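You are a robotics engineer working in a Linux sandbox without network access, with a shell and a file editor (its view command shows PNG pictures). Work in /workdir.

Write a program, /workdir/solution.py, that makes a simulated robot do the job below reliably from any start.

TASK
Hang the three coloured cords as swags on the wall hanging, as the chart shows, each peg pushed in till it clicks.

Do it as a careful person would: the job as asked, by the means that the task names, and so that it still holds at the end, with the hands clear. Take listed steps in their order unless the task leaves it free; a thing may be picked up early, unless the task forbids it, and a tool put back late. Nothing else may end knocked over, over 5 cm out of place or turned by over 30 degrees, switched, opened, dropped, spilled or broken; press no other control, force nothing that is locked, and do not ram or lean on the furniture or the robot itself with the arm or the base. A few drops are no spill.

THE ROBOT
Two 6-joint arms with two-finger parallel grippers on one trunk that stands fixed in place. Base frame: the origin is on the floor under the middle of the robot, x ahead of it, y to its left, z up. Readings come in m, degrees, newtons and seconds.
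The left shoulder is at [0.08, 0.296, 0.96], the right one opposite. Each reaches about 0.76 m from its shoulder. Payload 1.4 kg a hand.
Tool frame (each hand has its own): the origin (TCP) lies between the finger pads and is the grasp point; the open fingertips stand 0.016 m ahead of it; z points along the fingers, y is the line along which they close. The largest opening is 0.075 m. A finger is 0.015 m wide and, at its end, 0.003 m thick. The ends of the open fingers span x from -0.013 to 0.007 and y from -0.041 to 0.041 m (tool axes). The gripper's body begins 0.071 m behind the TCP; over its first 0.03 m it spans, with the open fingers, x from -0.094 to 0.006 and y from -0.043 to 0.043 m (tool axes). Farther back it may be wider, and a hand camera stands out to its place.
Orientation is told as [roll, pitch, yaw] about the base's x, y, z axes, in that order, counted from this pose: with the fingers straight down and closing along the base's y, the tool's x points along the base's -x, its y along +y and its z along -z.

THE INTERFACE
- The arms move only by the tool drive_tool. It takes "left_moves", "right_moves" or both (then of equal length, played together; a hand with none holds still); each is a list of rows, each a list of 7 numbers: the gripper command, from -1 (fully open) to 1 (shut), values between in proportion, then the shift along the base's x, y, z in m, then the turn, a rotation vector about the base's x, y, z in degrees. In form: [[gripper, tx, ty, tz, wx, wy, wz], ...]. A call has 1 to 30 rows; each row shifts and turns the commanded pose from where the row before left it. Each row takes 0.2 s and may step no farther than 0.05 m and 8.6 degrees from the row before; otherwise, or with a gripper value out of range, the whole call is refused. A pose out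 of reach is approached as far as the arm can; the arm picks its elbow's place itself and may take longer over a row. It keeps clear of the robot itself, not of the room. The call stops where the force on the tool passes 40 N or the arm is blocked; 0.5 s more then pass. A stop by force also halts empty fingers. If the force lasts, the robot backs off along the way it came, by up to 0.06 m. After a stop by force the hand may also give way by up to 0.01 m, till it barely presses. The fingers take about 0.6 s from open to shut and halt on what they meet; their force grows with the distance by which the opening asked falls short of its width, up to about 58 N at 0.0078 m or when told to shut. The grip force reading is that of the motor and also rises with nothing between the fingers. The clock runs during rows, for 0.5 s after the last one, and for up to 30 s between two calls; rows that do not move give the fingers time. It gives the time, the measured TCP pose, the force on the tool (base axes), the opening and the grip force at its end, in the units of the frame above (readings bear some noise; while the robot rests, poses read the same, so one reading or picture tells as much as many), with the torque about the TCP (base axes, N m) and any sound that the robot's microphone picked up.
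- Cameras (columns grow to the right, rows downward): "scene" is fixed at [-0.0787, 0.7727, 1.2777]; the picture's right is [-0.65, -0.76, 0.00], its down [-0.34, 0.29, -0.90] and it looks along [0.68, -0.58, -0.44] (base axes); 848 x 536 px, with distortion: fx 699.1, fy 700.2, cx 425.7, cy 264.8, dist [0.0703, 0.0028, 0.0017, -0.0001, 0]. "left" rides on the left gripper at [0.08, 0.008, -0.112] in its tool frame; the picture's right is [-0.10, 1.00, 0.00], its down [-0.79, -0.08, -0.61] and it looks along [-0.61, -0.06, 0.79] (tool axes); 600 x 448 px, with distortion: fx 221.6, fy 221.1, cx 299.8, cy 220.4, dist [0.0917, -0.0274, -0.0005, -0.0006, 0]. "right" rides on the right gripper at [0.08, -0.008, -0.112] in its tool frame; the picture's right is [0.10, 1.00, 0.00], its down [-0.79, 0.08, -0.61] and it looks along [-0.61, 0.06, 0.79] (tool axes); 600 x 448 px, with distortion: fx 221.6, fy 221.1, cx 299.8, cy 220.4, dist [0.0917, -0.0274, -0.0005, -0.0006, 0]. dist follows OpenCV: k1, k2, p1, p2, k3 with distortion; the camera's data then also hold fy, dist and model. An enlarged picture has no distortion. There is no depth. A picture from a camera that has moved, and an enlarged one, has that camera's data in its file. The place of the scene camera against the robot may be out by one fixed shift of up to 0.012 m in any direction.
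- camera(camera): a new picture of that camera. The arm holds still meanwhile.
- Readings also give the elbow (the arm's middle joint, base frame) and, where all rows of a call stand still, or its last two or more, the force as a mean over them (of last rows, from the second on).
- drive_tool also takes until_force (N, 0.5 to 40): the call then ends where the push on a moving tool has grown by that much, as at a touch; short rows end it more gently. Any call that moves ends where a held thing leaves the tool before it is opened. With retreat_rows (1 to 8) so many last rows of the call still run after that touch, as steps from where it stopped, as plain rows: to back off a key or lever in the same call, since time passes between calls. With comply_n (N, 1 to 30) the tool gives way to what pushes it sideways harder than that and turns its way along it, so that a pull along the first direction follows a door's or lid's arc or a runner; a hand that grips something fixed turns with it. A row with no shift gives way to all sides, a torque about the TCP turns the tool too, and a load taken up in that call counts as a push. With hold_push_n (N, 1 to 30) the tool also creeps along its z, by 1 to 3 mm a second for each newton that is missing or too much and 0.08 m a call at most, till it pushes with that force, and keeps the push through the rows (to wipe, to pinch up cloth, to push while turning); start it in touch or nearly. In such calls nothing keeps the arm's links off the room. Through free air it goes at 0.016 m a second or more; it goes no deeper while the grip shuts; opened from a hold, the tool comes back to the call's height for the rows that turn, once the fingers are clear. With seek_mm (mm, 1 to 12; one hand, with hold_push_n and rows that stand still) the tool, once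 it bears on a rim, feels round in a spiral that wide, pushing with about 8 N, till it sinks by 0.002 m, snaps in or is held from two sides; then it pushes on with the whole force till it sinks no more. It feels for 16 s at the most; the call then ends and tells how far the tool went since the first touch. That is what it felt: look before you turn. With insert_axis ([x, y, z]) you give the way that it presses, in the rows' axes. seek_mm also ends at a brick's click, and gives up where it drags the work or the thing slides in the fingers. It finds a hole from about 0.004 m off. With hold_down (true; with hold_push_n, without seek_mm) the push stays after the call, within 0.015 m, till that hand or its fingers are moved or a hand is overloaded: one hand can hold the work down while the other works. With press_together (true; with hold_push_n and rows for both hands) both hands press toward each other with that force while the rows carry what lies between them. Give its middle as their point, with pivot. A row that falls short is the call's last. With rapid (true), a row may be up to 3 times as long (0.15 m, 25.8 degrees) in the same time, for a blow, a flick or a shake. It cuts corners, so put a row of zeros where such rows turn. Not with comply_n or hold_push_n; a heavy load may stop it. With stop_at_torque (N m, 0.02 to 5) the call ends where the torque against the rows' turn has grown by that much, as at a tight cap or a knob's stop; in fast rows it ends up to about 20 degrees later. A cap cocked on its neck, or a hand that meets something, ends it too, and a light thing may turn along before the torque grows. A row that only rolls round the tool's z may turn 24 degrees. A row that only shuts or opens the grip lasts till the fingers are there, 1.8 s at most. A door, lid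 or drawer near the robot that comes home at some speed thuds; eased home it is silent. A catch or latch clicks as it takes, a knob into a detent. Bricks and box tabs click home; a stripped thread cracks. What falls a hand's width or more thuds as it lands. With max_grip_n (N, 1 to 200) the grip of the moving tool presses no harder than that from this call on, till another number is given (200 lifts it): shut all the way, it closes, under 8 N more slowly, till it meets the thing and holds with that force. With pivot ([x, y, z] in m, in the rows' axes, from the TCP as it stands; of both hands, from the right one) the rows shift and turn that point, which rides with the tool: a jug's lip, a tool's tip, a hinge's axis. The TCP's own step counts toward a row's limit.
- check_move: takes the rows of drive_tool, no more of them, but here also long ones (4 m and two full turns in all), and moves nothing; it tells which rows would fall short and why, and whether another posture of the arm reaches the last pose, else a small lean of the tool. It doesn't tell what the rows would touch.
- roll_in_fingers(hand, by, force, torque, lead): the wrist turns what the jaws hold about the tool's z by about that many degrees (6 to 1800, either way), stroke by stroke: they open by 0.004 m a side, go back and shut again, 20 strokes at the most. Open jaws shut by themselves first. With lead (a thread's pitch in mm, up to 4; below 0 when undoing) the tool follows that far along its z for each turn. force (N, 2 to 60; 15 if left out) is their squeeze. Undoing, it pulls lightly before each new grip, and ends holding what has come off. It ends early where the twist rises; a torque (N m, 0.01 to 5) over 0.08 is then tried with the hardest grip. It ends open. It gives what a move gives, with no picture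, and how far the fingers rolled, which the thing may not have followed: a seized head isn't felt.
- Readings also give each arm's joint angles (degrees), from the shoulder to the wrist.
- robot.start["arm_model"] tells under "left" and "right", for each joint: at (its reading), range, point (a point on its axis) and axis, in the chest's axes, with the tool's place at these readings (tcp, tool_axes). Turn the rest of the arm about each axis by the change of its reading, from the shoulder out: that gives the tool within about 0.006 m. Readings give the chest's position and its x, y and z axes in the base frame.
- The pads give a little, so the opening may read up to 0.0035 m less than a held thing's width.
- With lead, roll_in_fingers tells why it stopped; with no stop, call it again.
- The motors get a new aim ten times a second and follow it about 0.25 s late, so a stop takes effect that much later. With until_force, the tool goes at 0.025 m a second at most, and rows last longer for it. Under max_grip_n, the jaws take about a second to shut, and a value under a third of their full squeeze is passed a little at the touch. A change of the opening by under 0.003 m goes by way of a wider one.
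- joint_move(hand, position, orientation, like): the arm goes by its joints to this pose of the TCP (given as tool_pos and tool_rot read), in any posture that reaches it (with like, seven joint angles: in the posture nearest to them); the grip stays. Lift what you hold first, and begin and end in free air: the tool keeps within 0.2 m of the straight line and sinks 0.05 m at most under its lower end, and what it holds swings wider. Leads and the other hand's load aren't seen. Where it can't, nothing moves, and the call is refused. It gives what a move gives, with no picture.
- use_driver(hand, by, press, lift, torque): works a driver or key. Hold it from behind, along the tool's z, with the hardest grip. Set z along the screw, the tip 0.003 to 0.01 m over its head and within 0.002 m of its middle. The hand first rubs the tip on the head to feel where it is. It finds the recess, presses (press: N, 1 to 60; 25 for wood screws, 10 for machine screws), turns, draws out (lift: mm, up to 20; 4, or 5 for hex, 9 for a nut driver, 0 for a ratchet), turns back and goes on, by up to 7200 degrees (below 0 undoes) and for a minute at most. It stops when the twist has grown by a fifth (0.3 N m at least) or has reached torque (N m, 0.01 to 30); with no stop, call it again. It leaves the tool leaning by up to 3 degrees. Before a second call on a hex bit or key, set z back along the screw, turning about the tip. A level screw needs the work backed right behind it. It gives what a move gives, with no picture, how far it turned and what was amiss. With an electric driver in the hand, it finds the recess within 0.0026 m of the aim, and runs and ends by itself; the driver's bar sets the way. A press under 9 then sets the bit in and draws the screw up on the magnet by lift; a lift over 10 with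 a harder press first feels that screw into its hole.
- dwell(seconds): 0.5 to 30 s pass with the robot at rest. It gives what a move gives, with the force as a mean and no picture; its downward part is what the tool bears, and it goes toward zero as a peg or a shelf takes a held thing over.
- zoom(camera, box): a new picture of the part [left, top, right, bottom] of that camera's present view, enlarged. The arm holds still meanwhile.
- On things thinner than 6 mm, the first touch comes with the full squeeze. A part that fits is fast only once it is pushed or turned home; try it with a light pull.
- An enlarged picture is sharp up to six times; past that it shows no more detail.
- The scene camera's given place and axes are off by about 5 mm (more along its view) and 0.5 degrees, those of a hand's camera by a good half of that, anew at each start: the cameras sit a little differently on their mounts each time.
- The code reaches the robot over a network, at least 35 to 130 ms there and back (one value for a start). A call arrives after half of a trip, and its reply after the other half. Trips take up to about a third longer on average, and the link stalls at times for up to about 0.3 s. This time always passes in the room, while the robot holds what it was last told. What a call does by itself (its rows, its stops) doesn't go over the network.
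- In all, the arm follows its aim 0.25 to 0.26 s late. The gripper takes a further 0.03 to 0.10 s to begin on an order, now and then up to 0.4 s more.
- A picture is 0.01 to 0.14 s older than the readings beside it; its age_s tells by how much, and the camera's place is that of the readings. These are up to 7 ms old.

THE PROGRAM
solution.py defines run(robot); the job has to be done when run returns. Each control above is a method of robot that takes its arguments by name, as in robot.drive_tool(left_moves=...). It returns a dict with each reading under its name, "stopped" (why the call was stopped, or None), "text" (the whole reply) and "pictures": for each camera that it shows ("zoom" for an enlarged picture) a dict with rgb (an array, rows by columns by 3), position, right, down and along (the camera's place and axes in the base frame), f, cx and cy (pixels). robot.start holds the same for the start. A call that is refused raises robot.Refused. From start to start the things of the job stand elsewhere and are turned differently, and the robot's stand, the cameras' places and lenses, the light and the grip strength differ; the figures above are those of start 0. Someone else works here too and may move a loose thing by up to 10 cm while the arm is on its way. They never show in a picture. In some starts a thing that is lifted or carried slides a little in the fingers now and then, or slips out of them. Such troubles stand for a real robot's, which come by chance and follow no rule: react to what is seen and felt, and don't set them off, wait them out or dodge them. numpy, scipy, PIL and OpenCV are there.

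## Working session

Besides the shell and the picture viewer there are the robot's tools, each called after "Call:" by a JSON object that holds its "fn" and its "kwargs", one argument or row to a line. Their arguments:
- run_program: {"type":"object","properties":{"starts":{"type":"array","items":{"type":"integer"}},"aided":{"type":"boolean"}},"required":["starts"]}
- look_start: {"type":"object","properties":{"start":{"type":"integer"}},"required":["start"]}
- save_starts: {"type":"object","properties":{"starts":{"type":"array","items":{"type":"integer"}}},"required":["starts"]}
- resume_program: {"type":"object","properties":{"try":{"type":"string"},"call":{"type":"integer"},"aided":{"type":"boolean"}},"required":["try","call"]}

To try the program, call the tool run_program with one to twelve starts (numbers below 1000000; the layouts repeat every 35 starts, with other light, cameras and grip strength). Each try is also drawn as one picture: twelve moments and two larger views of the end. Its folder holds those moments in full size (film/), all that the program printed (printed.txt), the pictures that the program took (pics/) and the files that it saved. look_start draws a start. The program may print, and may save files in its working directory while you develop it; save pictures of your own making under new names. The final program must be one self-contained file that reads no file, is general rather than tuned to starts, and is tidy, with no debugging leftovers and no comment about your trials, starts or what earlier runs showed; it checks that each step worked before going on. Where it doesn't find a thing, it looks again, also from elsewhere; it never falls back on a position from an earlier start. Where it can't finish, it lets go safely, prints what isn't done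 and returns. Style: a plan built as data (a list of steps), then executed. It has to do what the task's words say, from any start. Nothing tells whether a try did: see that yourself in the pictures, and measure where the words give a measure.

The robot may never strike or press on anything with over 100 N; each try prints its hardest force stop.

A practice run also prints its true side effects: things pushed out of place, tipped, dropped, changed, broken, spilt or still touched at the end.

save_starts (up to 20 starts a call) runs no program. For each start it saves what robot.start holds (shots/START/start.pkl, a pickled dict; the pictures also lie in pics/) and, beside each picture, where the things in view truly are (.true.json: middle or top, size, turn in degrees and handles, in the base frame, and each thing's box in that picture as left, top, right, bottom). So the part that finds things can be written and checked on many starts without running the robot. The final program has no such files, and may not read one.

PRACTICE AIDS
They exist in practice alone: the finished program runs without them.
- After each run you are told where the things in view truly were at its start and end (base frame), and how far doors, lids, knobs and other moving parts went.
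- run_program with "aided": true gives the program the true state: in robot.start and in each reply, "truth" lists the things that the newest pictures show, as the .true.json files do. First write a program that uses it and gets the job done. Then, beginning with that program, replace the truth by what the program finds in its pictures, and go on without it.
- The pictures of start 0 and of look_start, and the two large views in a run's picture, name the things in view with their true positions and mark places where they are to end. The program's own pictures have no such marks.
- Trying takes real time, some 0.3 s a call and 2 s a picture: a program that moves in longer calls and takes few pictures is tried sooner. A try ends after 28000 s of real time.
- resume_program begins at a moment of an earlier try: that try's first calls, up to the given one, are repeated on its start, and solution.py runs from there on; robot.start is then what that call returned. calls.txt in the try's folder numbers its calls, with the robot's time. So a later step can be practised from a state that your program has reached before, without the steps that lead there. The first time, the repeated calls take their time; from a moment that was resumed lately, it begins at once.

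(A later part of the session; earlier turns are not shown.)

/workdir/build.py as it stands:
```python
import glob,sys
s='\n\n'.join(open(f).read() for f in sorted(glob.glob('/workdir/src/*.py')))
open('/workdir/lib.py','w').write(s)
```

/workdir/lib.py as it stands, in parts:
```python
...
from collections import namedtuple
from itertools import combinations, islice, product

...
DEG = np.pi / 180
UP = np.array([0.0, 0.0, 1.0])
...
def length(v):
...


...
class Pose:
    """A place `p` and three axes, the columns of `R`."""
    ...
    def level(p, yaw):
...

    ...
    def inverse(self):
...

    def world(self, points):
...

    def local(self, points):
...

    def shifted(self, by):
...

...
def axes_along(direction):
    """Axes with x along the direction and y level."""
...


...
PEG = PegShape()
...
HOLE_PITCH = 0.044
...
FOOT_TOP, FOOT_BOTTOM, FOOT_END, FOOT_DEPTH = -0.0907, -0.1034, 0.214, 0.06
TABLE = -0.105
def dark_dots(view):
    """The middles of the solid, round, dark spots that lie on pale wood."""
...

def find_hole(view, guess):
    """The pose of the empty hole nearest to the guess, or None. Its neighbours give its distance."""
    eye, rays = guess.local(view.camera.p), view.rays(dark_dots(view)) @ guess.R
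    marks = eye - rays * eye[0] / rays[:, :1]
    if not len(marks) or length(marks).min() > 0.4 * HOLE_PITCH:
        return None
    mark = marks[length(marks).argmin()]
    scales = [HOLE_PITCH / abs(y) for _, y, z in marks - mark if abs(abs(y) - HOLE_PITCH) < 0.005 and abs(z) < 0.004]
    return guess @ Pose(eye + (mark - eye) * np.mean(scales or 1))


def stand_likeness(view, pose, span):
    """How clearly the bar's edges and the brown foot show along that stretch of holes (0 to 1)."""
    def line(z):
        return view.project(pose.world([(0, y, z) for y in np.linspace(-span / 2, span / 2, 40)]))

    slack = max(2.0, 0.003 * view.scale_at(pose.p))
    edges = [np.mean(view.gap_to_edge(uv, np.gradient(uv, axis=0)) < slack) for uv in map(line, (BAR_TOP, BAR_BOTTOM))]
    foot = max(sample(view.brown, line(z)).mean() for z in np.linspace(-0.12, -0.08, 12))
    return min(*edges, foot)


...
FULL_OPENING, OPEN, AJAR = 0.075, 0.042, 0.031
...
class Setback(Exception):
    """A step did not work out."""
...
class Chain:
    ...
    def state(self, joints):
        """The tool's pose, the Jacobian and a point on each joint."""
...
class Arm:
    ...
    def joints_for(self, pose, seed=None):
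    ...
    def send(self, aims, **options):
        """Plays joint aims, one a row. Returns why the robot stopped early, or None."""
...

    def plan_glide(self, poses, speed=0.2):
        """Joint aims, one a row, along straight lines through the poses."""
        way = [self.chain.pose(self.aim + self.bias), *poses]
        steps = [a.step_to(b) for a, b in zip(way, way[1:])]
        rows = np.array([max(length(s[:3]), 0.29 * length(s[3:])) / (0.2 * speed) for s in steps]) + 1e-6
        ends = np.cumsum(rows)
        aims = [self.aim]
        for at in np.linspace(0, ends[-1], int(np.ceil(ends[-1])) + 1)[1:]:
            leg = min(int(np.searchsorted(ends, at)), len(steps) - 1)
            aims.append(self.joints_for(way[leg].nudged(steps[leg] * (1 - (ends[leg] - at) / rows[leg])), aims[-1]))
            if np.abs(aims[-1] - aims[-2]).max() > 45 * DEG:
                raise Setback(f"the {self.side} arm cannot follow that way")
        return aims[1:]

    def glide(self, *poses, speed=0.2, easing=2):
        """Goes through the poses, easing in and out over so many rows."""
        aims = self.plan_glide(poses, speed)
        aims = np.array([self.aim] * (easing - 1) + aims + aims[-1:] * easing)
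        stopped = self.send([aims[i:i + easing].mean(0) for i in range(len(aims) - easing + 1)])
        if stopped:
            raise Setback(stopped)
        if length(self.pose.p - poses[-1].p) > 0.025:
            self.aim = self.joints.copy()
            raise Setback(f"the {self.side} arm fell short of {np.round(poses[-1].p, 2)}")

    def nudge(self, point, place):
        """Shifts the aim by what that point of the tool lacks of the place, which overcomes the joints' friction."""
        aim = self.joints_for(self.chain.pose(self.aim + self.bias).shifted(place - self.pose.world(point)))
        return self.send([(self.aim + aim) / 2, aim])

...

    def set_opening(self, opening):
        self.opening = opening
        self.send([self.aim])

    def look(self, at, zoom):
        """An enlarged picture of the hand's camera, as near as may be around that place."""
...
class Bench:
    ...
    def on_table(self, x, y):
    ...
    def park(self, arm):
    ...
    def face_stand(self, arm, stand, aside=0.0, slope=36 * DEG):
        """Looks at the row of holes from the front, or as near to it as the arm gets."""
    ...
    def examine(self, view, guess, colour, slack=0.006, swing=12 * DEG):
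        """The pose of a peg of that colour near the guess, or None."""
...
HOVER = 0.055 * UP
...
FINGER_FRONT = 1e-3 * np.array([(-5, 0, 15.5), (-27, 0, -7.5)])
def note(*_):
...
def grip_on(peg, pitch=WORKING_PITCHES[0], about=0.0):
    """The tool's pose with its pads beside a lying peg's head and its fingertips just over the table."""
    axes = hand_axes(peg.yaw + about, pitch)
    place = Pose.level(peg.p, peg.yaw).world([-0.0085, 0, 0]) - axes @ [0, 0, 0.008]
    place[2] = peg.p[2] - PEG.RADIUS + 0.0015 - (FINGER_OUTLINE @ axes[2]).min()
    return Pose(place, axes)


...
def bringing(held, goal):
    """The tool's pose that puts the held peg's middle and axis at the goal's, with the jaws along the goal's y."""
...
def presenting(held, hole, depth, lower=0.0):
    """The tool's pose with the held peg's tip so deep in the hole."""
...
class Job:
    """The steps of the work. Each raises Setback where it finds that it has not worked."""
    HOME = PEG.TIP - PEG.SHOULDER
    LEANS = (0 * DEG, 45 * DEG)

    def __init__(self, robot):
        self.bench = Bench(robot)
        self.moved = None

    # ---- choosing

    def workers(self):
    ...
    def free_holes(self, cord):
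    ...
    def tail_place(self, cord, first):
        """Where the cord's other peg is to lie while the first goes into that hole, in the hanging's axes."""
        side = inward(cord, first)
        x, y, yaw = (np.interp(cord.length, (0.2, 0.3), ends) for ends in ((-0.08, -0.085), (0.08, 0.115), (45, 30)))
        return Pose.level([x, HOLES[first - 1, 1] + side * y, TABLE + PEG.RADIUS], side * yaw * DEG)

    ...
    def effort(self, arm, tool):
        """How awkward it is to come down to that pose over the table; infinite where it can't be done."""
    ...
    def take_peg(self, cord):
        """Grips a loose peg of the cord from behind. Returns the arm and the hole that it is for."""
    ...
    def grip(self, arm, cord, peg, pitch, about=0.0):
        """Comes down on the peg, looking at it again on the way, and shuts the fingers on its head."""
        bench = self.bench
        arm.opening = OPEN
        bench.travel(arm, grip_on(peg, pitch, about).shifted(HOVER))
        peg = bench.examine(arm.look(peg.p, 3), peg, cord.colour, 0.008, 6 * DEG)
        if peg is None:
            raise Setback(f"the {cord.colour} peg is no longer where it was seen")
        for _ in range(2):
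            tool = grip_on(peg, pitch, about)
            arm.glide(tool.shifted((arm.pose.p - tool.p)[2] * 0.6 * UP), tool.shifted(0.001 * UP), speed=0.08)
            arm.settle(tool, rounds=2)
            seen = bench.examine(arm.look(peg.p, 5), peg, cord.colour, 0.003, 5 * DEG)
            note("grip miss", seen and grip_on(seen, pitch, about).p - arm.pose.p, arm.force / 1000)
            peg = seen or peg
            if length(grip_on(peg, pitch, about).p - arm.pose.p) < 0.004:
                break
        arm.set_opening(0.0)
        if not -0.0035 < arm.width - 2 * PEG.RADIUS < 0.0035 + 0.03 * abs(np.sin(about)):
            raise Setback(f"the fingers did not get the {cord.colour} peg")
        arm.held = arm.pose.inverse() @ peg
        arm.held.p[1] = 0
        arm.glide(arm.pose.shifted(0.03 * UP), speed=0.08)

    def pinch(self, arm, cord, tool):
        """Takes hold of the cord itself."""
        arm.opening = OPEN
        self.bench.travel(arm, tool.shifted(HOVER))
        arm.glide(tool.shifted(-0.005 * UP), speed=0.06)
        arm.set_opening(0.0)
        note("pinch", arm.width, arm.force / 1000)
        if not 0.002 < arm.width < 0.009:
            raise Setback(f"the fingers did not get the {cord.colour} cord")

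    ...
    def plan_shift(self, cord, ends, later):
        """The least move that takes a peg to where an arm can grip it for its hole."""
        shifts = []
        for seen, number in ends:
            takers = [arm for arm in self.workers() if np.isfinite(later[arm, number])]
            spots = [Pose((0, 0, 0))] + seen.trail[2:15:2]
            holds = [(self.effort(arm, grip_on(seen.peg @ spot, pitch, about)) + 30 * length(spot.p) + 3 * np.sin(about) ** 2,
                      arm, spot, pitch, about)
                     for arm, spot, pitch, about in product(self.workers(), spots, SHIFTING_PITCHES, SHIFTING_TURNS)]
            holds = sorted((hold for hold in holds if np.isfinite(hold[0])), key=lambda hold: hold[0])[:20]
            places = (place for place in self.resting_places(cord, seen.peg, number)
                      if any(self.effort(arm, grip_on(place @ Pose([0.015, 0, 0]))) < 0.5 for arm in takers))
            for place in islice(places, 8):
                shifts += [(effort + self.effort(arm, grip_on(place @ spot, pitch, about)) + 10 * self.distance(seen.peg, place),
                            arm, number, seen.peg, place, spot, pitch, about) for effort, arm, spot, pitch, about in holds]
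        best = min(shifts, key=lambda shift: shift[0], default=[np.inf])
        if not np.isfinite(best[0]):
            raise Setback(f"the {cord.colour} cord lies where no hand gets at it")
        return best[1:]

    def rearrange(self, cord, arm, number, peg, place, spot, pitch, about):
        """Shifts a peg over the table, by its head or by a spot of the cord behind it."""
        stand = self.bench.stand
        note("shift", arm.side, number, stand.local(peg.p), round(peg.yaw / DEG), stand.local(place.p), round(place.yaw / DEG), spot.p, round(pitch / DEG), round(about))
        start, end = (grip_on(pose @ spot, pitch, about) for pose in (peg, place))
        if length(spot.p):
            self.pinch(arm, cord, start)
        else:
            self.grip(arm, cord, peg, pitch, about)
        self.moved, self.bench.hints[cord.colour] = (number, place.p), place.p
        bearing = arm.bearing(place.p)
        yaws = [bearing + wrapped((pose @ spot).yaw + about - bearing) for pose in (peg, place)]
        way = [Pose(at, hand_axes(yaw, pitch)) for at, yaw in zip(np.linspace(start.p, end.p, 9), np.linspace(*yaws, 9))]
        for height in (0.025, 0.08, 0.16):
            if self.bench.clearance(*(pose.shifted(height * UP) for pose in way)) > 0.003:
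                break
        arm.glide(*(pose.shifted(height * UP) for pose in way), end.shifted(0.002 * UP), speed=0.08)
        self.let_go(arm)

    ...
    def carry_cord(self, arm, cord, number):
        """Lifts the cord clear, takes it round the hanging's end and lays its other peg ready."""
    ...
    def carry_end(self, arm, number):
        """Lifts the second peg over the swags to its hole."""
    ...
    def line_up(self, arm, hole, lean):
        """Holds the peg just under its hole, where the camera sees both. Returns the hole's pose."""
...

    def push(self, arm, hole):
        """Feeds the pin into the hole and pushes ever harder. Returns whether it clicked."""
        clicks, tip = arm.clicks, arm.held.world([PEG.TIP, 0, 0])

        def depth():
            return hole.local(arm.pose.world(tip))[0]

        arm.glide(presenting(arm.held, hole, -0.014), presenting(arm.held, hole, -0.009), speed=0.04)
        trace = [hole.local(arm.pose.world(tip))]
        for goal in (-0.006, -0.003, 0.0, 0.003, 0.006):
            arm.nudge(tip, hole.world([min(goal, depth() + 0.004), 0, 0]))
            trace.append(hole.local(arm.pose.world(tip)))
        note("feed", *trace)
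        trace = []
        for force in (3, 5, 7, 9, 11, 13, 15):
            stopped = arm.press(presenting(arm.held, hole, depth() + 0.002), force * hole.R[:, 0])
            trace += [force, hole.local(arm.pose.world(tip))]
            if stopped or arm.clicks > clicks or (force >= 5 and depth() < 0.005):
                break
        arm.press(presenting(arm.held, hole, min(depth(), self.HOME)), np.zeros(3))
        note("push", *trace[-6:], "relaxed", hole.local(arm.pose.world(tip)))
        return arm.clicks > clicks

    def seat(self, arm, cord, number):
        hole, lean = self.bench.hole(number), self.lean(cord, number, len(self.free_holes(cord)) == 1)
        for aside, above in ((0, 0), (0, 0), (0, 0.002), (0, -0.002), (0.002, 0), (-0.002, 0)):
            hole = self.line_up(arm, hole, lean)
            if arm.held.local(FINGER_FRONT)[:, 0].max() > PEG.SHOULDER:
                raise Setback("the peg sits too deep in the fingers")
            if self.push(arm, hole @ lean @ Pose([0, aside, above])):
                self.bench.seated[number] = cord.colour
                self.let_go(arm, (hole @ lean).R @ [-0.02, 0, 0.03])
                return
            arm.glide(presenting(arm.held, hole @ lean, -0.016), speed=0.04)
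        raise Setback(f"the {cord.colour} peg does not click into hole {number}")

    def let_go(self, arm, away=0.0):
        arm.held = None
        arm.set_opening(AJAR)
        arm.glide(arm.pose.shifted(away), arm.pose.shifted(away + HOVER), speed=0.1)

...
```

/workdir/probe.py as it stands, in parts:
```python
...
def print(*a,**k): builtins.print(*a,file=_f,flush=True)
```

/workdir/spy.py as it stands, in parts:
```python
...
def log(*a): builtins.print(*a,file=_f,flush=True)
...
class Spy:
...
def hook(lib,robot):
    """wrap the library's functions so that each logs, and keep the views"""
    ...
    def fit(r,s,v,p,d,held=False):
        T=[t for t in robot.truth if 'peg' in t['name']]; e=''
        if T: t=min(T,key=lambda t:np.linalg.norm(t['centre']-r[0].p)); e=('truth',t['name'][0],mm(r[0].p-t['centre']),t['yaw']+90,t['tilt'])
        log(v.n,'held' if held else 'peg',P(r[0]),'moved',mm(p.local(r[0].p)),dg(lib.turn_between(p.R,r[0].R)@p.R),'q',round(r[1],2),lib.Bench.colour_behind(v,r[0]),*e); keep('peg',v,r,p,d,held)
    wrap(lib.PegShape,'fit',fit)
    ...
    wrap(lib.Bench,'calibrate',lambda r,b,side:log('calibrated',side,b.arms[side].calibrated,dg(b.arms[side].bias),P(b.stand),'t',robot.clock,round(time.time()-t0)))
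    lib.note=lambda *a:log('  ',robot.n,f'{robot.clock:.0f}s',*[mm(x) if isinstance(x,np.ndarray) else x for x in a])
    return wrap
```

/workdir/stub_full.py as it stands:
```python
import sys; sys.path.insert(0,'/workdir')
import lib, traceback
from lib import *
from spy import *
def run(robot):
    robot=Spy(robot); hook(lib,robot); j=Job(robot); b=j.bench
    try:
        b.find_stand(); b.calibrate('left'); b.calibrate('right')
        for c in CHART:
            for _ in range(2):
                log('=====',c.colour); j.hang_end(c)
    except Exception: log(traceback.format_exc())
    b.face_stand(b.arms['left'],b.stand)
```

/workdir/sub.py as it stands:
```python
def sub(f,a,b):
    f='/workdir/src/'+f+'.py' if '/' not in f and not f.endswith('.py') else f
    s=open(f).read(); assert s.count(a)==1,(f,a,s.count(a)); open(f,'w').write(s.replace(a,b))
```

View /workdir/v/a.png

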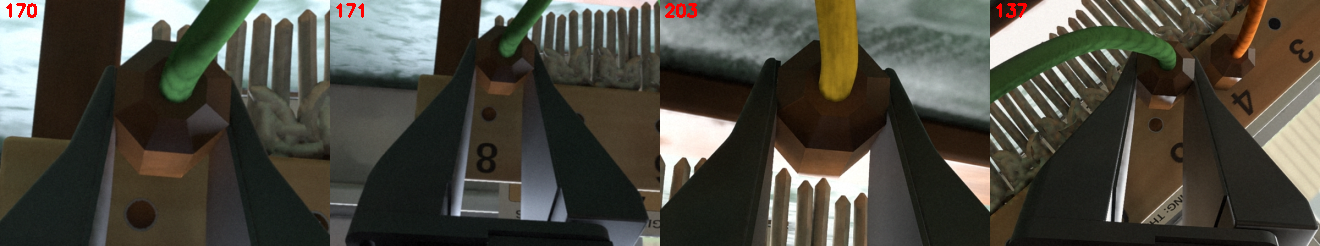

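```bash
cd /workdir && python3 - <<'E'
from sub import sub
def cut(f,a,b,new):
    f='src/'+f+'.py'; s=open(f).read(); i=s.index(a); j=s.index(b,i) if b else len(s); open(f,'w').write(s[:i]+new+s[j:])
open('sub.py','a').write('''def cut(f,a,b,new):
    f='/workdir/src/'+f+'.py'; s=open(f).read(); i=s.index(a); j=s.index(b,i) if b else len(s); open(f,'w').write(s[:i]+new+s[j:])
''')
cut('e_stand','def find_hole(','def stand_likeness','''def find_hole(view, guess):
    """The pose of the empty hole near the guess, or None."""
    eye, rays = guess.local(view.camera.p), view.rays(dark_dots(view)) @ guess.R
    marks = eye - rays * eye[0] / rays[:, :1]
    if not len(marks) or length(marks).min() > 0.4 * HOLE_PITCH:
        return None
    return guess @ Pose(marks[length(marks).argmin()])


''')
cut('g_arm','    def nudge(','    def set_opening','''    def nudge(self, shift):
        aim = self.joints_for(self.chain.pose(self.aim + self.bias).shifted(shift))
        self.play([(self.aim + aim) / 2, aim, aim])

    def settle(self, pose, rounds=2):
        """Works against the joints' friction till the tool is in place."""
        for _ in range(rounds):
            if length(pose.p - self.pose.p) > 0.0015:
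                self.nudge(0.6 * np.clip(pose.p - self.pose.p, -0.006, 0.006))

    def press(self, pose, point, force, wiggle=0.0):
        """Aims the soft joints so that a point of the tool, held at that pose, pushes with just that force.

        A wiggle is a torque that circles round the push, which frees a pin that binds.
        """
        goal = self.joints_for(pose)
        yielding = self.chain.state(goal + self.bias)[1] / self.STIFFNESS
        aim = goal + np.r_[force, np.cross(pose.R @ point, force)] @ yielding
        _, left, up = wiggle * axes_along(force).T @ yielding[3:]
        circle = [aim + left, aim + up, aim - left, aim - up, aim + left] if wiggle else []
        return self.send([*np.linspace(self.aim, aim, 4)[1:], *circle, aim])

''')
sub('g_arm','''        stopped = self.send([aims[i:i + easing].mean(0) for i in range(len(aims) - easing + 1)])
        if stopped:
            raise Setback(stopped)
''','''        self.play([aims[i:i + easing].mean(0) for i in range(len(aims) - easing + 1)])
''')
sub('g_arm','''    def plan_glide(''','''    def play(self, aims):
        stopped = self.send(aims)
        if stopped:
            raise Setback(stopped)

    def plan_glide(''')
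sub('g_arm','''    def nudge(''','''    def land(self, pose):
        """Comes down to a pose at the table, slowly at the end, where something may touch."""
        self.glide(Pose([*pose.p[:2], max(self.pose.p[2], pose.p[2] + 0.012)], pose.R), pose.shifted(0.012 * UP), speed=0.1)
        self.glide(pose, speed=0.015)

    def nudge(''')
sub('i_job','PEG.RADIUS + 0.0015 -','PEG.RADIUS + 0.003 -')
sub('i_job','''            arm.glide(tool.shifted((arm.pose.p - tool.p)[2] * 0.6 * UP), tool.shifted(0.001 * UP), speed=0.08)
            arm.settle(tool, rounds=2)
''','''            arm.land(tool)
            note("landed", arm.pose.p - tool.p, arm.force / 1000)
            arm.settle(tool)
''')
sub('i_job','arm.glide(tool.shifted(-0.005 * UP), speed=0.06)','arm.land(tool.shifted(-0.006 * UP))')
sub('i_job','''for pose in way), end.shifted(0.002 * UP), speed=0.08)
''','''for pose in way), speed=0.08)
        arm.land(end)
''')
sub('i_job','LEANS = (0 * DEG, 45 * DEG)','LEANS = (25 * DEG, 45 * DEG)')
sub('i_job','((-0.08, -0.085), (0.08, 0.115), (45, 30))','((-0.092, -0.1), (0.085, 0.12), (45, 30))')
sub('i_job','''if any(self.effort(arm, grip_on(place @ Pose([0.015, 0, 0]))) < 0.5 for arm in takers))''',
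'''if any(all(self.effort(arm, grip_on(place @ Pose.level([0.015, 0, 0], off * DEG))) < 1 for off in (-15, 15))
                             for arm in takers))''')
cut('i_job','    def push(',None,'''    def push(self, arm, hole):
        """Feeds the pin into the hole and pushes ever harder. Returns whether it clicked, and how deep it got."""
        clicks, tip = arm.clicks, arm.held.world([PEG.TIP, 0, 0])

        def at():
            return hole.local(arm.pose.world(tip))

        def press(force, ahead=0.002):
            pose = presenting(arm.held, hole, min(at()[0], self.HOME + 0.004) + ahead)
            return arm.press(pose, tip, force * hole.R[:, 0], 0.15 * (force > 8))

        arm.glide(presenting(arm.held, hole, -0.014), speed=0.05)
        arm.glide(presenting(arm.held, hole, -0.01), speed=0.02)
        trace = [at()]
        for _ in range(5):
            arm.nudge(hole.R @ [0.003, *np.clip(-0.5 * at()[1:], -0.002, 0.002)])
            trace.append(at())
        note("feed", *trace)
        trace = []
        for force in (3, 5, 7, 9, 11, 13, 15):
            before, had_clicked = at()[0], arm.clicks > clicks
            stopped = press(force)
            trace += [force, round(at()[0] * 1000, 1), "*" * (arm.clicks > clicks)]
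            on_the_rim = force > 3 and at()[0] < min(before + 0.0012, 0.008)
            if stopped or had_clicked or on_the_rim:
                break
        press(0, ahead=-0.003)
        note("push", *trace, "relaxed", at())
        return arm.clicks > clicks, at()[0]

    def seat(self, arm, cord, number):
        hole, lean = self.bench.hole(number), self.lean(cord, number, len(self.free_holes(cord)) == 1)
        for aside, above in ((0, 0), (0, 0), (0, 0.002), (0, -0.002), (0.002, 0), (-0.002, 0)):
            hole = self.line_up(arm, hole, lean)
            if arm.held.local(FINGER_FRONT)[:, 0].max() > PEG.SHOULDER:
                raise Setback("the peg sits too deep in the fingers")
            clicked, depth = self.push(arm, hole @ lean @ Pose([0, aside, above]))
            if clicked:
                self.bench.seated[number] = cord.colour
                self.let_go(arm, (hole @ lean).R @ [-0.02, 0, 0.03])
                return
            hole = hole @ Pose([np.clip(depth, -0.006, 0), 0, 0])
            arm.glide(presenting(arm.held, hole @ lean, -0.02), speed=0.03)
        raise Setback(f"the {cord.colour} peg does not click into hole {number}")

    def let_go(self, arm, away=0.0):
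        arm.held = None
        arm.set_opening(max(AJAR, arm.width + 0.008))
        arm.glide(arm.pose.shifted(away), arm.pose.shifted(away + HOVER), speed=0.1)

    # ---- after a setback

    def put_down(self, arm):
        """Lays the held peg on the table, as near as may be to where it is."""
        stand = self.bench.stand
        peg = stand.inverse() @ arm.pose @ arm.held
        spots = [peg.p[:2]] if abs(peg.p[1]) > FOOT_END + 0.02 or peg.p[2] < TABLE + 0.06 else []
        spots += [(-0.11, peg.p[1] * share) for share in ((0, 0.5, 1) if len(self.bench.seated) == 5 else (0.8, 1))]
        for spot in spots:
            place = Pose.level(self.bench.on_table(*spot), stand.yaw + peg.yaw)
            tool = bringing(arm.held, place)
            if not 0.66 < -tool.R[2, 2]:
                tool = grip_on(place).shifted(0.005 * UP)
            if np.isfinite(self.effort(arm, tool)):
                if peg.p[2] > -0.03 and -0.06 < peg.p[0] < 0:
                    arm.glide(arm.pose.shifted(-0.03 * stand.R[:, 0]), speed=0.03)
                arm.land(tool)
                return

    def recover(self):
        """Frees the hands, so that a step can begin afresh."""
        for arm in self.bench.arms.values():
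            actions = [self.put_down] if arm.held and arm.width > 0.002 else []
            for action in actions + [self.let_go] * (arm.opening == 0):
                with suppress(Setback, self.bench.robot.Refused):
                    action(arm)

    # ---- the steps

    def hang_end(self, cord):
        if not self.free_holes(cord):
            return
        arm, number = self.take_peg(cord)
        try:
            if len(self.free_holes(cord)) == 2:
                self.carry_cord(arm, cord, number)
            else:
                self.carry_end(arm, number)
            self.seat(arm, cord, number)
        finally:
            self.bench.hints[cord.colour] = arm.pose.p - 0.04 * self.bench.stand.R[:, 0]
        self.bench.hints[cord.colour] = self.bench.stand.world(self.tail_place(cord, number).p)

    def check_swags(self):
        """Looks at every peg in its hole, and hangs an end again that has come out."""
        bench = self.bench
        arm = min(self.workers(), key=lambda arm: length(arm.chain.points[0] - bench.stand.p))
        if bench.face_stand(arm, bench.stand, slope=45 * DEG) is None:
            raise Setback("no hand gets a view of the swags")
        for number, colour in list(bench.seated.items()):
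            view = arm.look(bench.hole(number).p, 5)
            if find_hole(view, bench.hole(number)) and not bench.examine(view, bench.hole(number) @ Pose([-PEG.SHOULDER, 0, 0]), colour):
                del bench.seated[number]
        for cord in CHART:
            for _ in self.free_holes(cord):
                self.hang_end(cord)

    def clear_hands(self):
        for arm in self.bench.arms.values():
            self.bench.park(arm)


# ---------------------------------------------------------------- the plan

Step = namedtuple("Step", "name action arguments tries")


def build_plan(job):
    plan = [Step("find the wall hanging", job.bench.find_stand, (), 2)]
    plan += [Step(f"calibrate the {side} arm", job.bench.calibrate, (side,), 2) for side in job.bench.arms]
    plan += [Step(f"hang the {end} end of the {cord.colour} cord", job.hang_end, (cord,), 6)
             for cord in CHART for end in ("first", "second")]
    return plan + [Step("check the swags", job.check_swags, (), 2), Step("clear the hands", job.clear_hands, (), 2)]


def carry_out(job, step):
    """Returns whether the step has worked within its tries."""
    for _ in range(step.tries):
        try:
            step.action(*step.arguments)
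            return True
        except (Setback, job.bench.robot.Refused) as trouble:
            print(f"{step.name}: {trouble}")
            job.recover()
    return False


def run(robot):
    job = Job(robot)
    plan = build_plan(job)
    undone = [step.name for step in plan if not ((job.bench.stand or step is plan[0]) and carry_out(job, step))]
    print("Not done: " + "; ".join(undone) if undone else "All three swags hang, and every peg has clicked.")
''')
sub('a_head','from itertools','from contextlib import suppress\nfrom itertools')
sub('spy.py','''    return wrap''','''    lib.print=lambda *a:(log('   !! PRINT',robot.n,*a),builtins.print(str(a[0])[:110]))
    co=lib.carry_out
    lib.carry_out=lambda j,s:(log('=====' if 'end of' in s.name else '--',s.name),co(j,s))[1]
    return wrap''')
E
cat > solution.py <<'E'
import sys; sys.path.insert(0,'/workdir')
import lib, traceback
from spy import *
def run(robot):
    robot=Spy(robot); hook(lib,robot)
    try: lib.run(robot)
    except Exception: log('!! CRASH',traceback.format_exc()); print('CRASH')
E
cp solution.py stub_full.py; python3 build.py; python3 -c "import lib"
```

```text
(no output)
```

Call:
{"fn": "run_program", "kwargs": {
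  "starts": [0,5,10,27,28,34],
  "aided": true
}}

```text
start 0: the program ran to its end; ended at 630 s after 417 calls; force stops 0; side effects: none; picture: runs/014_start0/film.png
truly, at the start (base frame, m): orange swag cord middle [0.477, 0.506, 0.725]; orange cord peg middle [0.55, 0.543, 0.73], turned -94.0 degrees; orange cord peg middle [0.544, 0.459, 0.73], turned -94.0 degrees; green cord peg middle [0.751, -0.062, 0.73], turned -108.0 degrees; green cord peg middle [0.725, -0.141, 0.73], turned -109.0 degrees; yellow swag cord middle [0.566, -0.117, 0.724]; yellow cord peg middle [0.635, -0.201, 0.73], turned -103.0 degrees; brown kit mailer left front ear middle [0.423, -0.466, 0.721], turned to -0.0 degrees (shut 90.0, open 0.0); brown kit mailer front wall middle [0.422, -0.58, 0.721], turned to 0.0 degrees (shut 90.0, open 0.0); brown kit mailer left wall top middle [0.505, -0.425, 0.721], turned to 0.0 degrees (shut 90.0, open 0.0); brown kit mailer left inner wall middle [0.505, -0.393, 0.721], turned to 0.0 degrees (shut 90.0, open 0.0); brown kit mailer left outer wall middle [0.505, -0.457, 0.721], turned to -0.0 degrees (shut 90.0, open 0.0); brown kit mailer middle [0.505, -0.58, 0.721], turned -90.0 degrees; brown kit mailer left back ear middle [0.587, -0.466, 0.721], turned to 0.0 degrees (shut 90.0, open 0.0); bead tin middle [0.585, -0.31, 0.73], turned -90.0 degrees; brown kit mailer right front ear middle [0.423, -0.694, 0.721], turned to -0.0 degrees (shut 90.0, open 0.0)
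truly, at the end (base frame, m): orange swag cord middle [0.445, 0.299, 0.81]; orange cord peg middle [0.507, 0.364, 0.825], turned -90.0 degrees; orange cord peg middle [0.507, 0.232, 0.825], turned -90.0 degrees; green swag cord middle [0.424, 0.045, 0.772]; green cord peg middle [0.425, 0.12, 0.73], turned -25.0 degrees; green cord peg middle [0.507, 0.056, 0.825], turned -90.0 degrees; yellow swag cord middle [0.438, 0.212, 0.806]; yellow cord peg middle [0.507, 0.32, 0.825], turned -90.0 degrees; yellow cord peg middle [0.507, 0.1, 0.825], turned -90.0 degrees; brown kit mailer left front ear middle [0.423, -0.466, 0.721], turned to -0.0 degrees (shut 90.0, open 0.0); brown kit mailer front wall middle [0.422, -0.58, 0.721], turned to 0.0 degrees (shut 90.0, open 0.0); brown kit mailer left outer wall middle [0.505, -0.457, 0.721], turned to -0.0 degrees (shut 90.0, open 0.0); brown kit mailer left wall top middle [0.505, -0.425, 0.721], turned to 0.0 degrees (shut 90.0, open 0.0); brown kit mailer left inner wall middle [0.505, -0.393, 0.721], turned to 0.0 degrees (shut 90.0, open 0.0); brown kit mailer middle [0.505, -0.58, 0.721], turned -90.0 degrees; brown kit mailer right front ear middle [0.423, -0.694, 0.721], turned to -0.0 degrees (shut 90.0, open 0.0)
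truly, parts that move: brown kit mailer left front ear turns from 90 (shut) to 0 (open) degrees: -0 at the start, -0 to -0 on the way, -0 at the end; brown kit mailer front wall turns from 90 (shut) to 0 (open) degrees: 0 at the start, 0 to 0 on the way, 0 at the end; brown kit mailer left wall top turns from 90 (shut) to 0 (open) degrees: 0 at the start, 0 to 0 on the way, 0 at the end; brown kit mailer left inner wall turns from 90 (shut) to 0 (open) degrees: 0 at the start, 0 to 0 on the way, 0 at the end; brown kit mailer left outer wall turns from 90 (shut) to 0 (open) degrees: -0 at the start, -0 to -0 on the way, -0 at the end; brown kit mailer left back ear turns from 90 (shut) to 0 (open) degrees: 0 at the start, 0 to 0 on the way, 0 at the end; brown kit mailer right front ear turns from 90 (shut) to 0 (open) degrees: -0 at the start, -0 to -0 on the way, -0 at the end; brown kit mailer left lid wing turns from 90 (shut) to 0 (open) degrees: 0 at the start, 0 to 0 on the way, 0 at the end
hang the second end of the green cord: the right arm cannot reach [0.45 0.18 0.85]
hang the second end of the green cord: the right arm cannot reach [0.45 0.18 0.85]
hang the second end of the green cord: the right arm cannot reach [0.45 0.18 0.85]
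hang the second end of the green cord: the right arm cannot reach [0.45 0.18 0.85]
hang the second end of the green cord: the right arm cannot reach [0.44 0.17 0.85]
hang the second end of the green cord: the right arm cannot reach [0.45 0.18 0.85]
check the swags: the right arm cannot reach [0.45 0.18 0.85]
check the swags: the right arm cannot reach [0.45 0.18 0.85]
Not done: hang the second end of the green cord; check the swags

start 5: the program ran to its end; ended at 701 s after 530 calls; force stops 0; side effects: none; picture: runs/014_start5/film.png
truly, at the start (base frame, m): orange swag cord middle [0.362, 0.387, 0.725]; orange cord peg middle [0.444, 0.381, 0.73], turned -125.0 degrees; orange cord peg middle [0.395, 0.312, 0.73], turned -125.0 degrees; green swag cord middle [0.57, -0.127, 0.735]; green cord peg middle [0.629, -0.118, 0.73], turned -128.0 degrees; green cord peg middle [0.577, -0.184, 0.73], turned -128.0 degrees; yellow swag cord middle [0.418, -0.323, 0.724]; yellow cord peg middle [0.471, -0.225, 0.73], turned -66.0 degrees; yellow cord peg middle [0.526, -0.349, 0.73], turned -66.0 degrees; brown kit mailer left front ear middle [0.373, -0.616, 0.721], turned to -0.0 degrees (shut 90.0, open 0.0); brown kit mailer left inner wall middle [0.455, -0.543, 0.721], turned to 0.0 degrees (shut 90.0, open 0.0); brown kit mailer left wall top middle [0.455, -0.575, 0.721], turned to 0.0 degrees (shut 90.0, open 0.0); brown kit mailer left outer wall middle [0.455, -0.607, 0.721], turned to -0.0 degrees (shut 90.0, open 0.0); bead tin middle [0.535, -0.46, 0.73], turned -90.0 degrees; brown kit mailer front wall middle [0.372, -0.73, 0.721], turned to 0.0 degrees (shut 90.0, open 0.0); brown kit mailer left back ear middle [0.537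, -0.616, 0.721], turned to 0.0 degrees (shut 90.0, open 0.0)
truly, at the end (base frame, m): orange swag cord middle [0.395, 0.15, 0.81]; orange cord peg middle [0.457, 0.214, 0.825], turned -90.0 degrees; orange cord peg middle [0.456, 0.082, 0.825], turned -91.0 degrees; green swag cord middle [0.396, -0.053, 0.781]; green cord peg middle [0.408, -0.003, 0.73], turned -61.0 degrees; green cord peg middle [0.457, -0.094, 0.825], turned -91.0 degrees; yellow swag cord middle [0.387, 0.061, 0.808]; yellow cord peg middle [0.457, 0.17, 0.825], turned -90.0 degrees; yellow cord peg middle [0.457, -0.05, 0.825], turned -90.0 degrees; brown kit mailer left front ear middle [0.373, -0.616, 0.721], turned to -0.0 degrees (shut 90.0, open 0.0); brown kit mailer left inner wall middle [0.455, -0.543, 0.721], turned to 0.0 degrees (shut 90.0, open 0.0); brown kit mailer left wall top middle [0.455, -0.575, 0.721], turned to 0.0 degrees (shut 90.0, open 0.0); brown kit mailer left outer wall middle [0.455, -0.607, 0.721], turned to -0.0 degrees (shut 90.0, open 0.0); bead tin middle [0.535, -0.46, 0.73], turned -90.0 degrees; brown kit mailer front wall middle [0.372, -0.73, 0.721], turned to 0.0 degrees (shut 90.0, open 0.0); brown kit mailer left back ear middle [0.537, -0.616, 0.721], turned to 0.0 degrees (shut 90.0, open 0.0)
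truly, parts that move: brown kit mailer left front ear turns from 90 (shut) to 0 (open) degrees: -0 at the start, -0 to -0 on the way, -0 at the end; brown kit mailer left inner wall turns from 90 (shut) to 0 (open) degrees: 0 at the start, 0 to 0 on the way, 0 at the end; brown kit mailer left wall top turns from 90 (shut) to 0 (open) degrees: 0 at the start, 0 to 0 on the way, 0 at the end; brown kit mailer left outer wall turns from 90 (shut) to 0 (open) degrees: -0 at the start, -0 to -0 on the way, -0 at the end; brown kit mailer front wall turns from 90 (shut) to 0 (open) degrees: 0 at the start, 0 to 0 on the way, 0 at the end; brown kit mailer left back ear turns from 90 (shut) to 0 (open) degrees: 0 at the start, 0 to 0 on the way, 0 at the end; brown kit mailer left lid wing turns from 90 (shut) to 0 (open) degrees: 0 at the start, 0 to 0 on the way, 0 at the end
hang the second end of the green cord: the peg sits too deep in the fingers
hang the second end of the green cord: the right arm fell short of [0.44 0.05 0.81]
hang the second end of the green cord: the green cord lies where no hand gets at it
hang the second end of the green cord: the green cord lies where no hand gets at it
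hang the second end of the green cord: the green cord lies where no hand gets at it
hang the second end of the green cord: the green cord lies where no hand gets at it
hang the first end of the yellow cord: the hole is not to be seen
check the swags: no loose green peg is to be seen
check the swags: no loose green peg is to be seen
Not done: hang the second end of the green cord; check the swags

start 10: the program ran to its end; ended at 320 s after 229 calls; force stops 0; side effects: none; picture: runs/014_start10/film.png
truly, at the start (base frame, m): orange swag cord middle [0.124, 0.624, 0.725]; orange cord peg middle [0.094, 0.7, 0.73], turned -9.0 degrees; orange cord peg middle [0.177, 0.687, 0.73], turned -9.0 degrees; green swag cord middle [0.595, 0.215, 0.725]; green cord peg middle [0.569, 0.291, 0.73], turned -12.0 degrees; green cord peg middle [0.651, 0.273, 0.73], turned -12.0 degrees; yellow swag cord middle [0.512, 0.109, 0.724]; yellow cord peg middle [0.472, 0.213, 0.73], turned -17.0 degrees; yellow cord peg middle [0.602, 0.173, 0.73], turned -17.0 degrees; brown kit mailer left front ear middle [0.735, -0.136, 0.721], turned to -0.0 degrees (shut 90.0, open 0.0)
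truly, at the end (base frame, m): orange swag cord middle [0.124, 0.624, 0.725]; orange cord peg middle [0.094, 0.7, 0.73], turned -9.0 degrees; orange cord peg middle [0.177, 0.687, 0.73], turned -9.0 degrees; green swag cord middle [0.595, 0.215, 0.725]; green cord peg middle [0.569, 0.291, 0.73], turned -12.0 degrees; green cord peg middle [0.651, 0.273, 0.73], turned -12.0 degrees; yellow swag cord middle [0.512, 0.109, 0.724]; yellow cord peg middle [0.472, 0.213, 0.73], turned -17.0 degrees; yellow cord peg middle [0.602, 0.173, 0.73], turned -17.0 degrees; swag chart middle [0.508, 0.611, 0.822], turned -57.0 degrees
truly, parts that move: brown kit mailer left front ear turns from 90 (shut) to 0 (open) degrees: -0 at the start, -0 to -0 on the way, -0 at the end; brown kit mailer left inner wall turns from 90 (shut) to 0 (open) degrees: 0 at the start, 0 to 0 on the way, 0 at the end
the orange cord: the orange cord lies where no hand gets at it
hang the second end of the orange cord: the orange cord lies where no hand gets at it
hang the second end of the orange cord: the orange cord lies where no hand gets at it
hang the first end of the green cord: the green cord lies where no hand gets at it
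hang the first end of the green cord: the green cord lies where no hand gets at it
hang the first end of the green cord: the green cord lies where no hand gets at it
hang the first end of the green cord: the green cord lies where no hand gets at it
hang the first end of the green cord: the green cord lies where no hand gets at it
hang the first end of the green cord: the green cord lies where no hand gets at it
hang the second end of the green cord: the green cord lies where no hand gets at it
hang the second end of the green cord: the green cord lies where no hand gets at it
hang the second end of the green cord: the green cord lies where no hand gets at it
hang the second end of the green cord: the green cord lies where no hand gets at it
hang the second end of the green cord: the green cord lies where no hand gets at it
hang the second end of the green cord: the green cord lies where no hand gets at it
hang the first end of the yellow cord: the yellow cord lies where no hand gets at it
hang the first end of the yellow cord: the yellow cord lies where no hand gets at it
hang the first end of the yellow cord: the yellow cord lies where no hand gets at it
hang the first end of the yellow cord: the yellow cord lies where no hand gets at it
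hang the first end of the yellow cord: the yellow cord lies where no hand gets at it
hang the first end of the yellow cord: the yellow cord lies where no hand gets at it
hang the second end of the yellow cord: the yellow cord lies where no hand gets at it
hang the second end of the yellow cord: the yellow cord lies where no hand gets at it
hang the second end of the yellow cord: the yellow cord lies where no hand gets at it
hang the second end of the yellow cord: the yellow cord lies where no hand gets at it
hang the second end of the yellow cord: the yellow cord lies where no hand gets at it
hang the second end of the yellow cord: the yellow cord lies where no hand gets at it
check the swags: the orange cord lies where no hand gets at it
check the swags: the orange cord lies where no hand gets at it
Not done: hang the first end of the orange cord; hang the second end of the orange cord; hang the first end of

start 27: the program ran to its end; ended at 396 s after 276 calls; force stops 0; side effects: none; picture: runs/014_start27/film.png
truly, at the start (base frame, m): orange swag cord middle [0.435, 0.485, 0.725]; orange cord peg middle [0.493, 0.543, 0.73], turned -76.0 degrees; orange cord peg middle [0.514, 0.462, 0.73], turned -76.0 degrees; green swag cord middle [0.655, -0.023, 0.725]; green cord peg middle [0.718, 0.029, 0.73], turned -82.0 degrees; green cord peg middle [0.73, -0.054, 0.73], turned -82.0 degrees; yellow swag cord middle [0.428, -0.182, 0.724]; yellow cord peg middle [0.528, -0.134, 0.73], turned -102.0 degrees; yellow cord peg middle [0.5, -0.267, 0.73], turned -102.0 degrees; brown kit mailer left front ear middle [0.423, -0.516, 0.721], turned to -0.0 degrees (shut 90.0, open 0.0); brown kit mailer left inner wall middle [0.505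, -0.443, 0.721], turned to 0.0 degrees (shut 90.0, open 0.0); brown kit mailer left wall top middle [0.505, -0.475, 0.721], turned to 0.0 degrees (shut 90.0, open 0.0); brown kit mailer left outer wall middle [0.505, -0.507, 0.721], turned to -0.0 degrees (shut 90.0, open 0.0); brown kit mailer front wall middle [0.422, -0.63, 0.721], turned to 0.0 degrees (shut 90.0, open 0.0); bead tin middle [0.585, -0.36, 0.73], turned -90.0 degrees; brown kit mailer middle [0.505, -0.63, 0.721], turned -90.0 degrees
truly, at the end (base frame, m): orange swag cord middle [0.445, 0.249, 0.812]; orange cord peg middle [0.507, 0.314, 0.825], turned -90.0 degrees; orange cord peg middle [0.507, 0.182, 0.825], turned -90.0 degrees; green swag cord middle [0.445, 0.071, 0.811]; green cord peg middle [0.507, 0.138, 0.825], turned -89.0 degrees; green cord peg middle [0.507, 0.006, 0.825], turned -90.0 degrees; yellow swag cord middle [0.435, 0.161, 0.811]; yellow cord peg middle [0.507, 0.27, 0.825], turned -90.0 degrees; yellow cord peg middle [0.507, 0.05, 0.825], turned -90.0 degrees; brown kit mailer left front ear middle [0.423, -0.516, 0.721], turned to -0.0 degrees (shut 90.0, open 0.0); brown kit mailer front wall middle [0.422, -0.63, 0.721], turned to 0.0 degrees (shut 90.0, open 0.0); brown kit mailer left wall top middle [0.505, -0.475, 0.721], turned to 0.0 degrees (shut 90.0, open 0.0); brown kit mailer left outer wall middle [0.505, -0.507, 0.721], turned to -0.0 degrees (shut 90.0, open 0.0); brown kit mailer left inner wall middle [0.505, -0.443, 0.721], turned to 0.0 degrees (shut 90.0, open 0.0); brown kit mailer middle [0.505, -0.63, 0.721], turned -90.0 degrees; brown kit mailer right front ear middle [0.423, -0.744, 0.721], turned to -0.0 degrees (shut 90.0, open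 0.0)
truly, parts that move: brown kit mailer left front ear turns from 90 (shut) to 0 (open) degrees: -0 at the start, -0 to -0 on the way, -0 at the end; brown kit mailer left inner wall turns from 90 (shut) to 0 (open) degrees: 0 at the start, 0 to 0 on the way, 0 at the end; brown kit mailer left wall top turns from 90 (shut) to 0 (open) degrees: 0 at the start, 0 to 0 on the way, 0 at the end; brown kit mailer left outer wall turns from 90 (shut) to 0 (open) degrees: -0 at the start, -0 to -0 on the way, -0 at the end; brown kit mailer front wall turns from 90 (shut) to 0 (open) degrees: 0 at the start, 0 to 0 on the way, 0 at the end; brown kit mailer right front ear turns from 90 (shut) to 0 (open) degrees: -0 at the start, -0 to -0 on the way, -0 at the end; brown kit mailer left back ear turns from 90 (shut) to 0 (open) degrees: 0 at the start, 0 to 0 on the way, 0 at the end; brown kit mailer left lid wing turns from 90 (shut) to 0 (open) degrees: 0 at the start, 0 to 0 on the way, 0 at the end
All three swags hang, and every peg has clicked.

start 28: the program ran to its end; ended at 394 s after 255 calls; force stops 0; side effects: none; picture: runs/014_start28/film.png
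truly, at the start (base frame, m): orange swag cord middle [0.557, 0.281, 0.725]; orange cord peg middle [0.626, 0.324, 0.73], turned -89.0 degrees; orange cord peg middle [0.628, 0.24, 0.73], turned -89.0 degrees; green swag cord middle [0.69, -0.209, 0.725]; green cord peg middle [0.762, -0.171, 0.73], turned -93.0 degrees; green cord peg middle [0.757, -0.255, 0.73], turned -93.0 degrees; yellow swag cord middle [0.305, -0.323, 0.723]; yellow cord peg middle [0.411, -0.291, 0.73], turned -111.0 degrees; yellow cord peg middle [0.363, -0.418, 0.73], turned -111.0 degrees
truly, at the end (base frame, m): orange swag cord middle [0.395, 0.049, 0.812]; orange cord peg middle [0.457, 0.114, 0.825], turned -90.0 degrees; orange cord peg middle [0.457, -0.018, 0.825], turned -90.0 degrees; green swag cord middle [0.395, -0.129, 0.812]; green cord peg middle [0.457, -0.062, 0.825], turned -90.0 degrees; green cord peg middle [0.457, -0.194, 0.825], turned -90.0 degrees; yellow swag cord middle [0.385, -0.041, 0.811]; yellow cord peg middle [0.457, 0.07, 0.825], turned -89.0 degrees; yellow cord peg middle [0.457, -0.15, 0.825], turned -90.0 degrees; brown kit mailer left inner wall middle [0.455, -0.643, 0.721], turned to 0.0 degrees (shut 90.0, open 0.0); brown kit mailer left front ear middle [0.373, -0.716, 0.721], turned to -0.0 degrees (shut 90.0, open 0.0); bead tin middle [0.535, -0.56, 0.73], turned -90.0 degrees; brown kit mailer left wall top middle [0.455, -0.675, 0.721], turned to 0.0 degrees (shut 90.0, open 0.0); brown kit mailer left outer wall middle [0.455, -0.707, 0.721], turned to -0.0 degrees (shut 90.0, open 0.0)
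truly, parts that move: brown kit mailer left inner wall turns from 90 (shut) to 0 (open) degrees: 0 at the start, 0 to 0 on the way, 0 at the end; brown kit mailer left front ear turns from 90 (shut) to 0 (open) degrees: -0 at the start, -0 to -0 on the way, -0 at the end; brown kit mailer left wall top turns from 90 (shut) to 0 (open) degrees: 0 at the start, 0 to 0 on the way, 0 at the end; brown kit mailer left outer wall turns from 90 (shut) to 0 (open) degrees: -0 at the start, -0 to -0 on the way, -0 at the end; brown kit mailer left back ear turns from 90 (shut) to 0 (open) degrees: 0 at the start, 0 to 0 on the way, 0 at the end; brown kit mailer left lid wing turns from 90 (shut) to 0 (open) degrees: 0 at the start, 0 to 0 on the way, 0 at the end
All three swags hang, and every peg has clicked.

start 34: the program ran to its end; ended at 408 s after 270 calls; force stops 0; side effects: none; picture: runs/014_start34/film.png
truly, at the start (base frame, m): orange swag cord middle [0.484, 0.399, 0.725]; orange cord peg middle [0.565, 0.413, 0.73], turned -111.0 degrees; orange cord peg middle [0.535, 0.335, 0.73], turned -111.0 degrees; green cord peg middle [0.76, -0.216, 0.73], turned -69.0 degrees; yellow swag cord middle [0.318, -0.246, 0.724]; yellow cord peg middle [0.398, -0.168, 0.73], turned -83.0 degrees; yellow cord peg middle [0.414, -0.303, 0.73], turned -83.0 degrees; brown kit mailer left front ear middle [0.373, -0.616, 0.721], turned to -0.0 degrees (shut 90.0, open 0.0); brown kit mailer left inner wall middle [0.455, -0.543, 0.721], turned to 0.0 degrees (shut 90.0, open 0.0); brown kit mailer left wall top middle [0.455, -0.575, 0.721], turned to 0.0 degrees (shut 90.0, open 0.0); brown kit mailer left outer wall middle [0.455,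 -0.607, 0.721], turned to -0.0 degrees (shut 90.0, open 0.0); bead tin middle [0.535, -0.46, 0.73], turned -90.0 degrees; brown kit mailer front wall middle [0.372, -0.73, 0.721], turned to 0.0 degrees (shut 90.0, open 0.0); brown kit mailer left back ear middle [0.537, -0.616, 0.721], turned to 0.0 degrees (shut 90.0, open 0.0); brown kit mailer middle [0.455, -0.73, 0.721], turned -90.0 degrees; cord hank middle [0.615, -0.535, 0.73], turned -5.0 degrees
truly, at the end (base frame, m): orange swag cord middle [0.395, 0.149, 0.812]; orange cord peg middle [0.457, 0.214, 0.825], turned -90.0 degrees; orange cord peg middle [0.457, 0.082, 0.825], turned -90.0 degrees; green swag cord middle [0.395, -0.028, 0.812]; yellow swag cord middle [0.385, 0.059, 0.812]; yellow cord peg middle [0.457, 0.17, 0.825], turned -89.0 degrees; yellow cord peg middle [0.457, -0.05, 0.825], turned -90.0 degrees; brown kit mailer left front ear middle [0.373, -0.616, 0.721], turned to -0.0 degrees (shut 90.0, open 0.0); brown kit mailer left inner wall middle [0.455, -0.543, 0.721], turned to 0.0 degrees (shut 90.0, open 0.0); brown kit mailer left wall top middle [0.455, -0.575, 0.721], turned to 0.0 degrees (shut 90.0, open 0.0); brown kit mailer left outer wall middle [0.455, -0.607, 0.721], turned to -0.0 degrees (shut 90.0, open 0.0); bead tin middle [0.535, -0.46, 0.73], turned -90.0 degrees; brown kit mailer front wall middle [0.372, -0.73, 0.721], turned to 0.0 degrees (shut 90.0, open 0.0); brown kit mailer left back ear middle [0.537, -0.616, 0.721], turned to 0.0 degrees (shut 90.0, open 0.0); brown kit mailer middle [0.455, -0.73, 0.721], turned -90.0 degrees
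truly, parts that move: brown kit mailer left front ear turns from 90 (shut) to 0 (open) degrees: -0 at the start, -0 to -0 on the way, -0 at the end; brown kit mailer left inner wall turns from 90 (shut) to 0 (open) degrees: 0 at the start, 0 to 0 on the way, 0 at the end; brown kit mailer left wall top turns from 90 (shut) to 0 (open) degrees: 0 at the start, 0 to 0 on the way, 0 at the end; brown kit mailer left outer wall turns from 90 (shut) to 0 (open) degrees: -0 at the start, -0 to -0 on the way, -0 at the end; brown kit mailer front wall turns from 90 (shut) to 0 (open) degrees: 0 at the start, 0 to 0 on the way, 0 at the end; brown kit mailer left back ear turns from 90 (shut) to 0 (open) degrees: 0 at the start, 0 to 0 on the way, 0 at the end; brown kit mailer left lid wing turns from 90 (shut) to 0 (open) degrees: 0 at the start, 0 to 0 on the way, 0 at the end
All three swags hang, and every peg has clicked.
```

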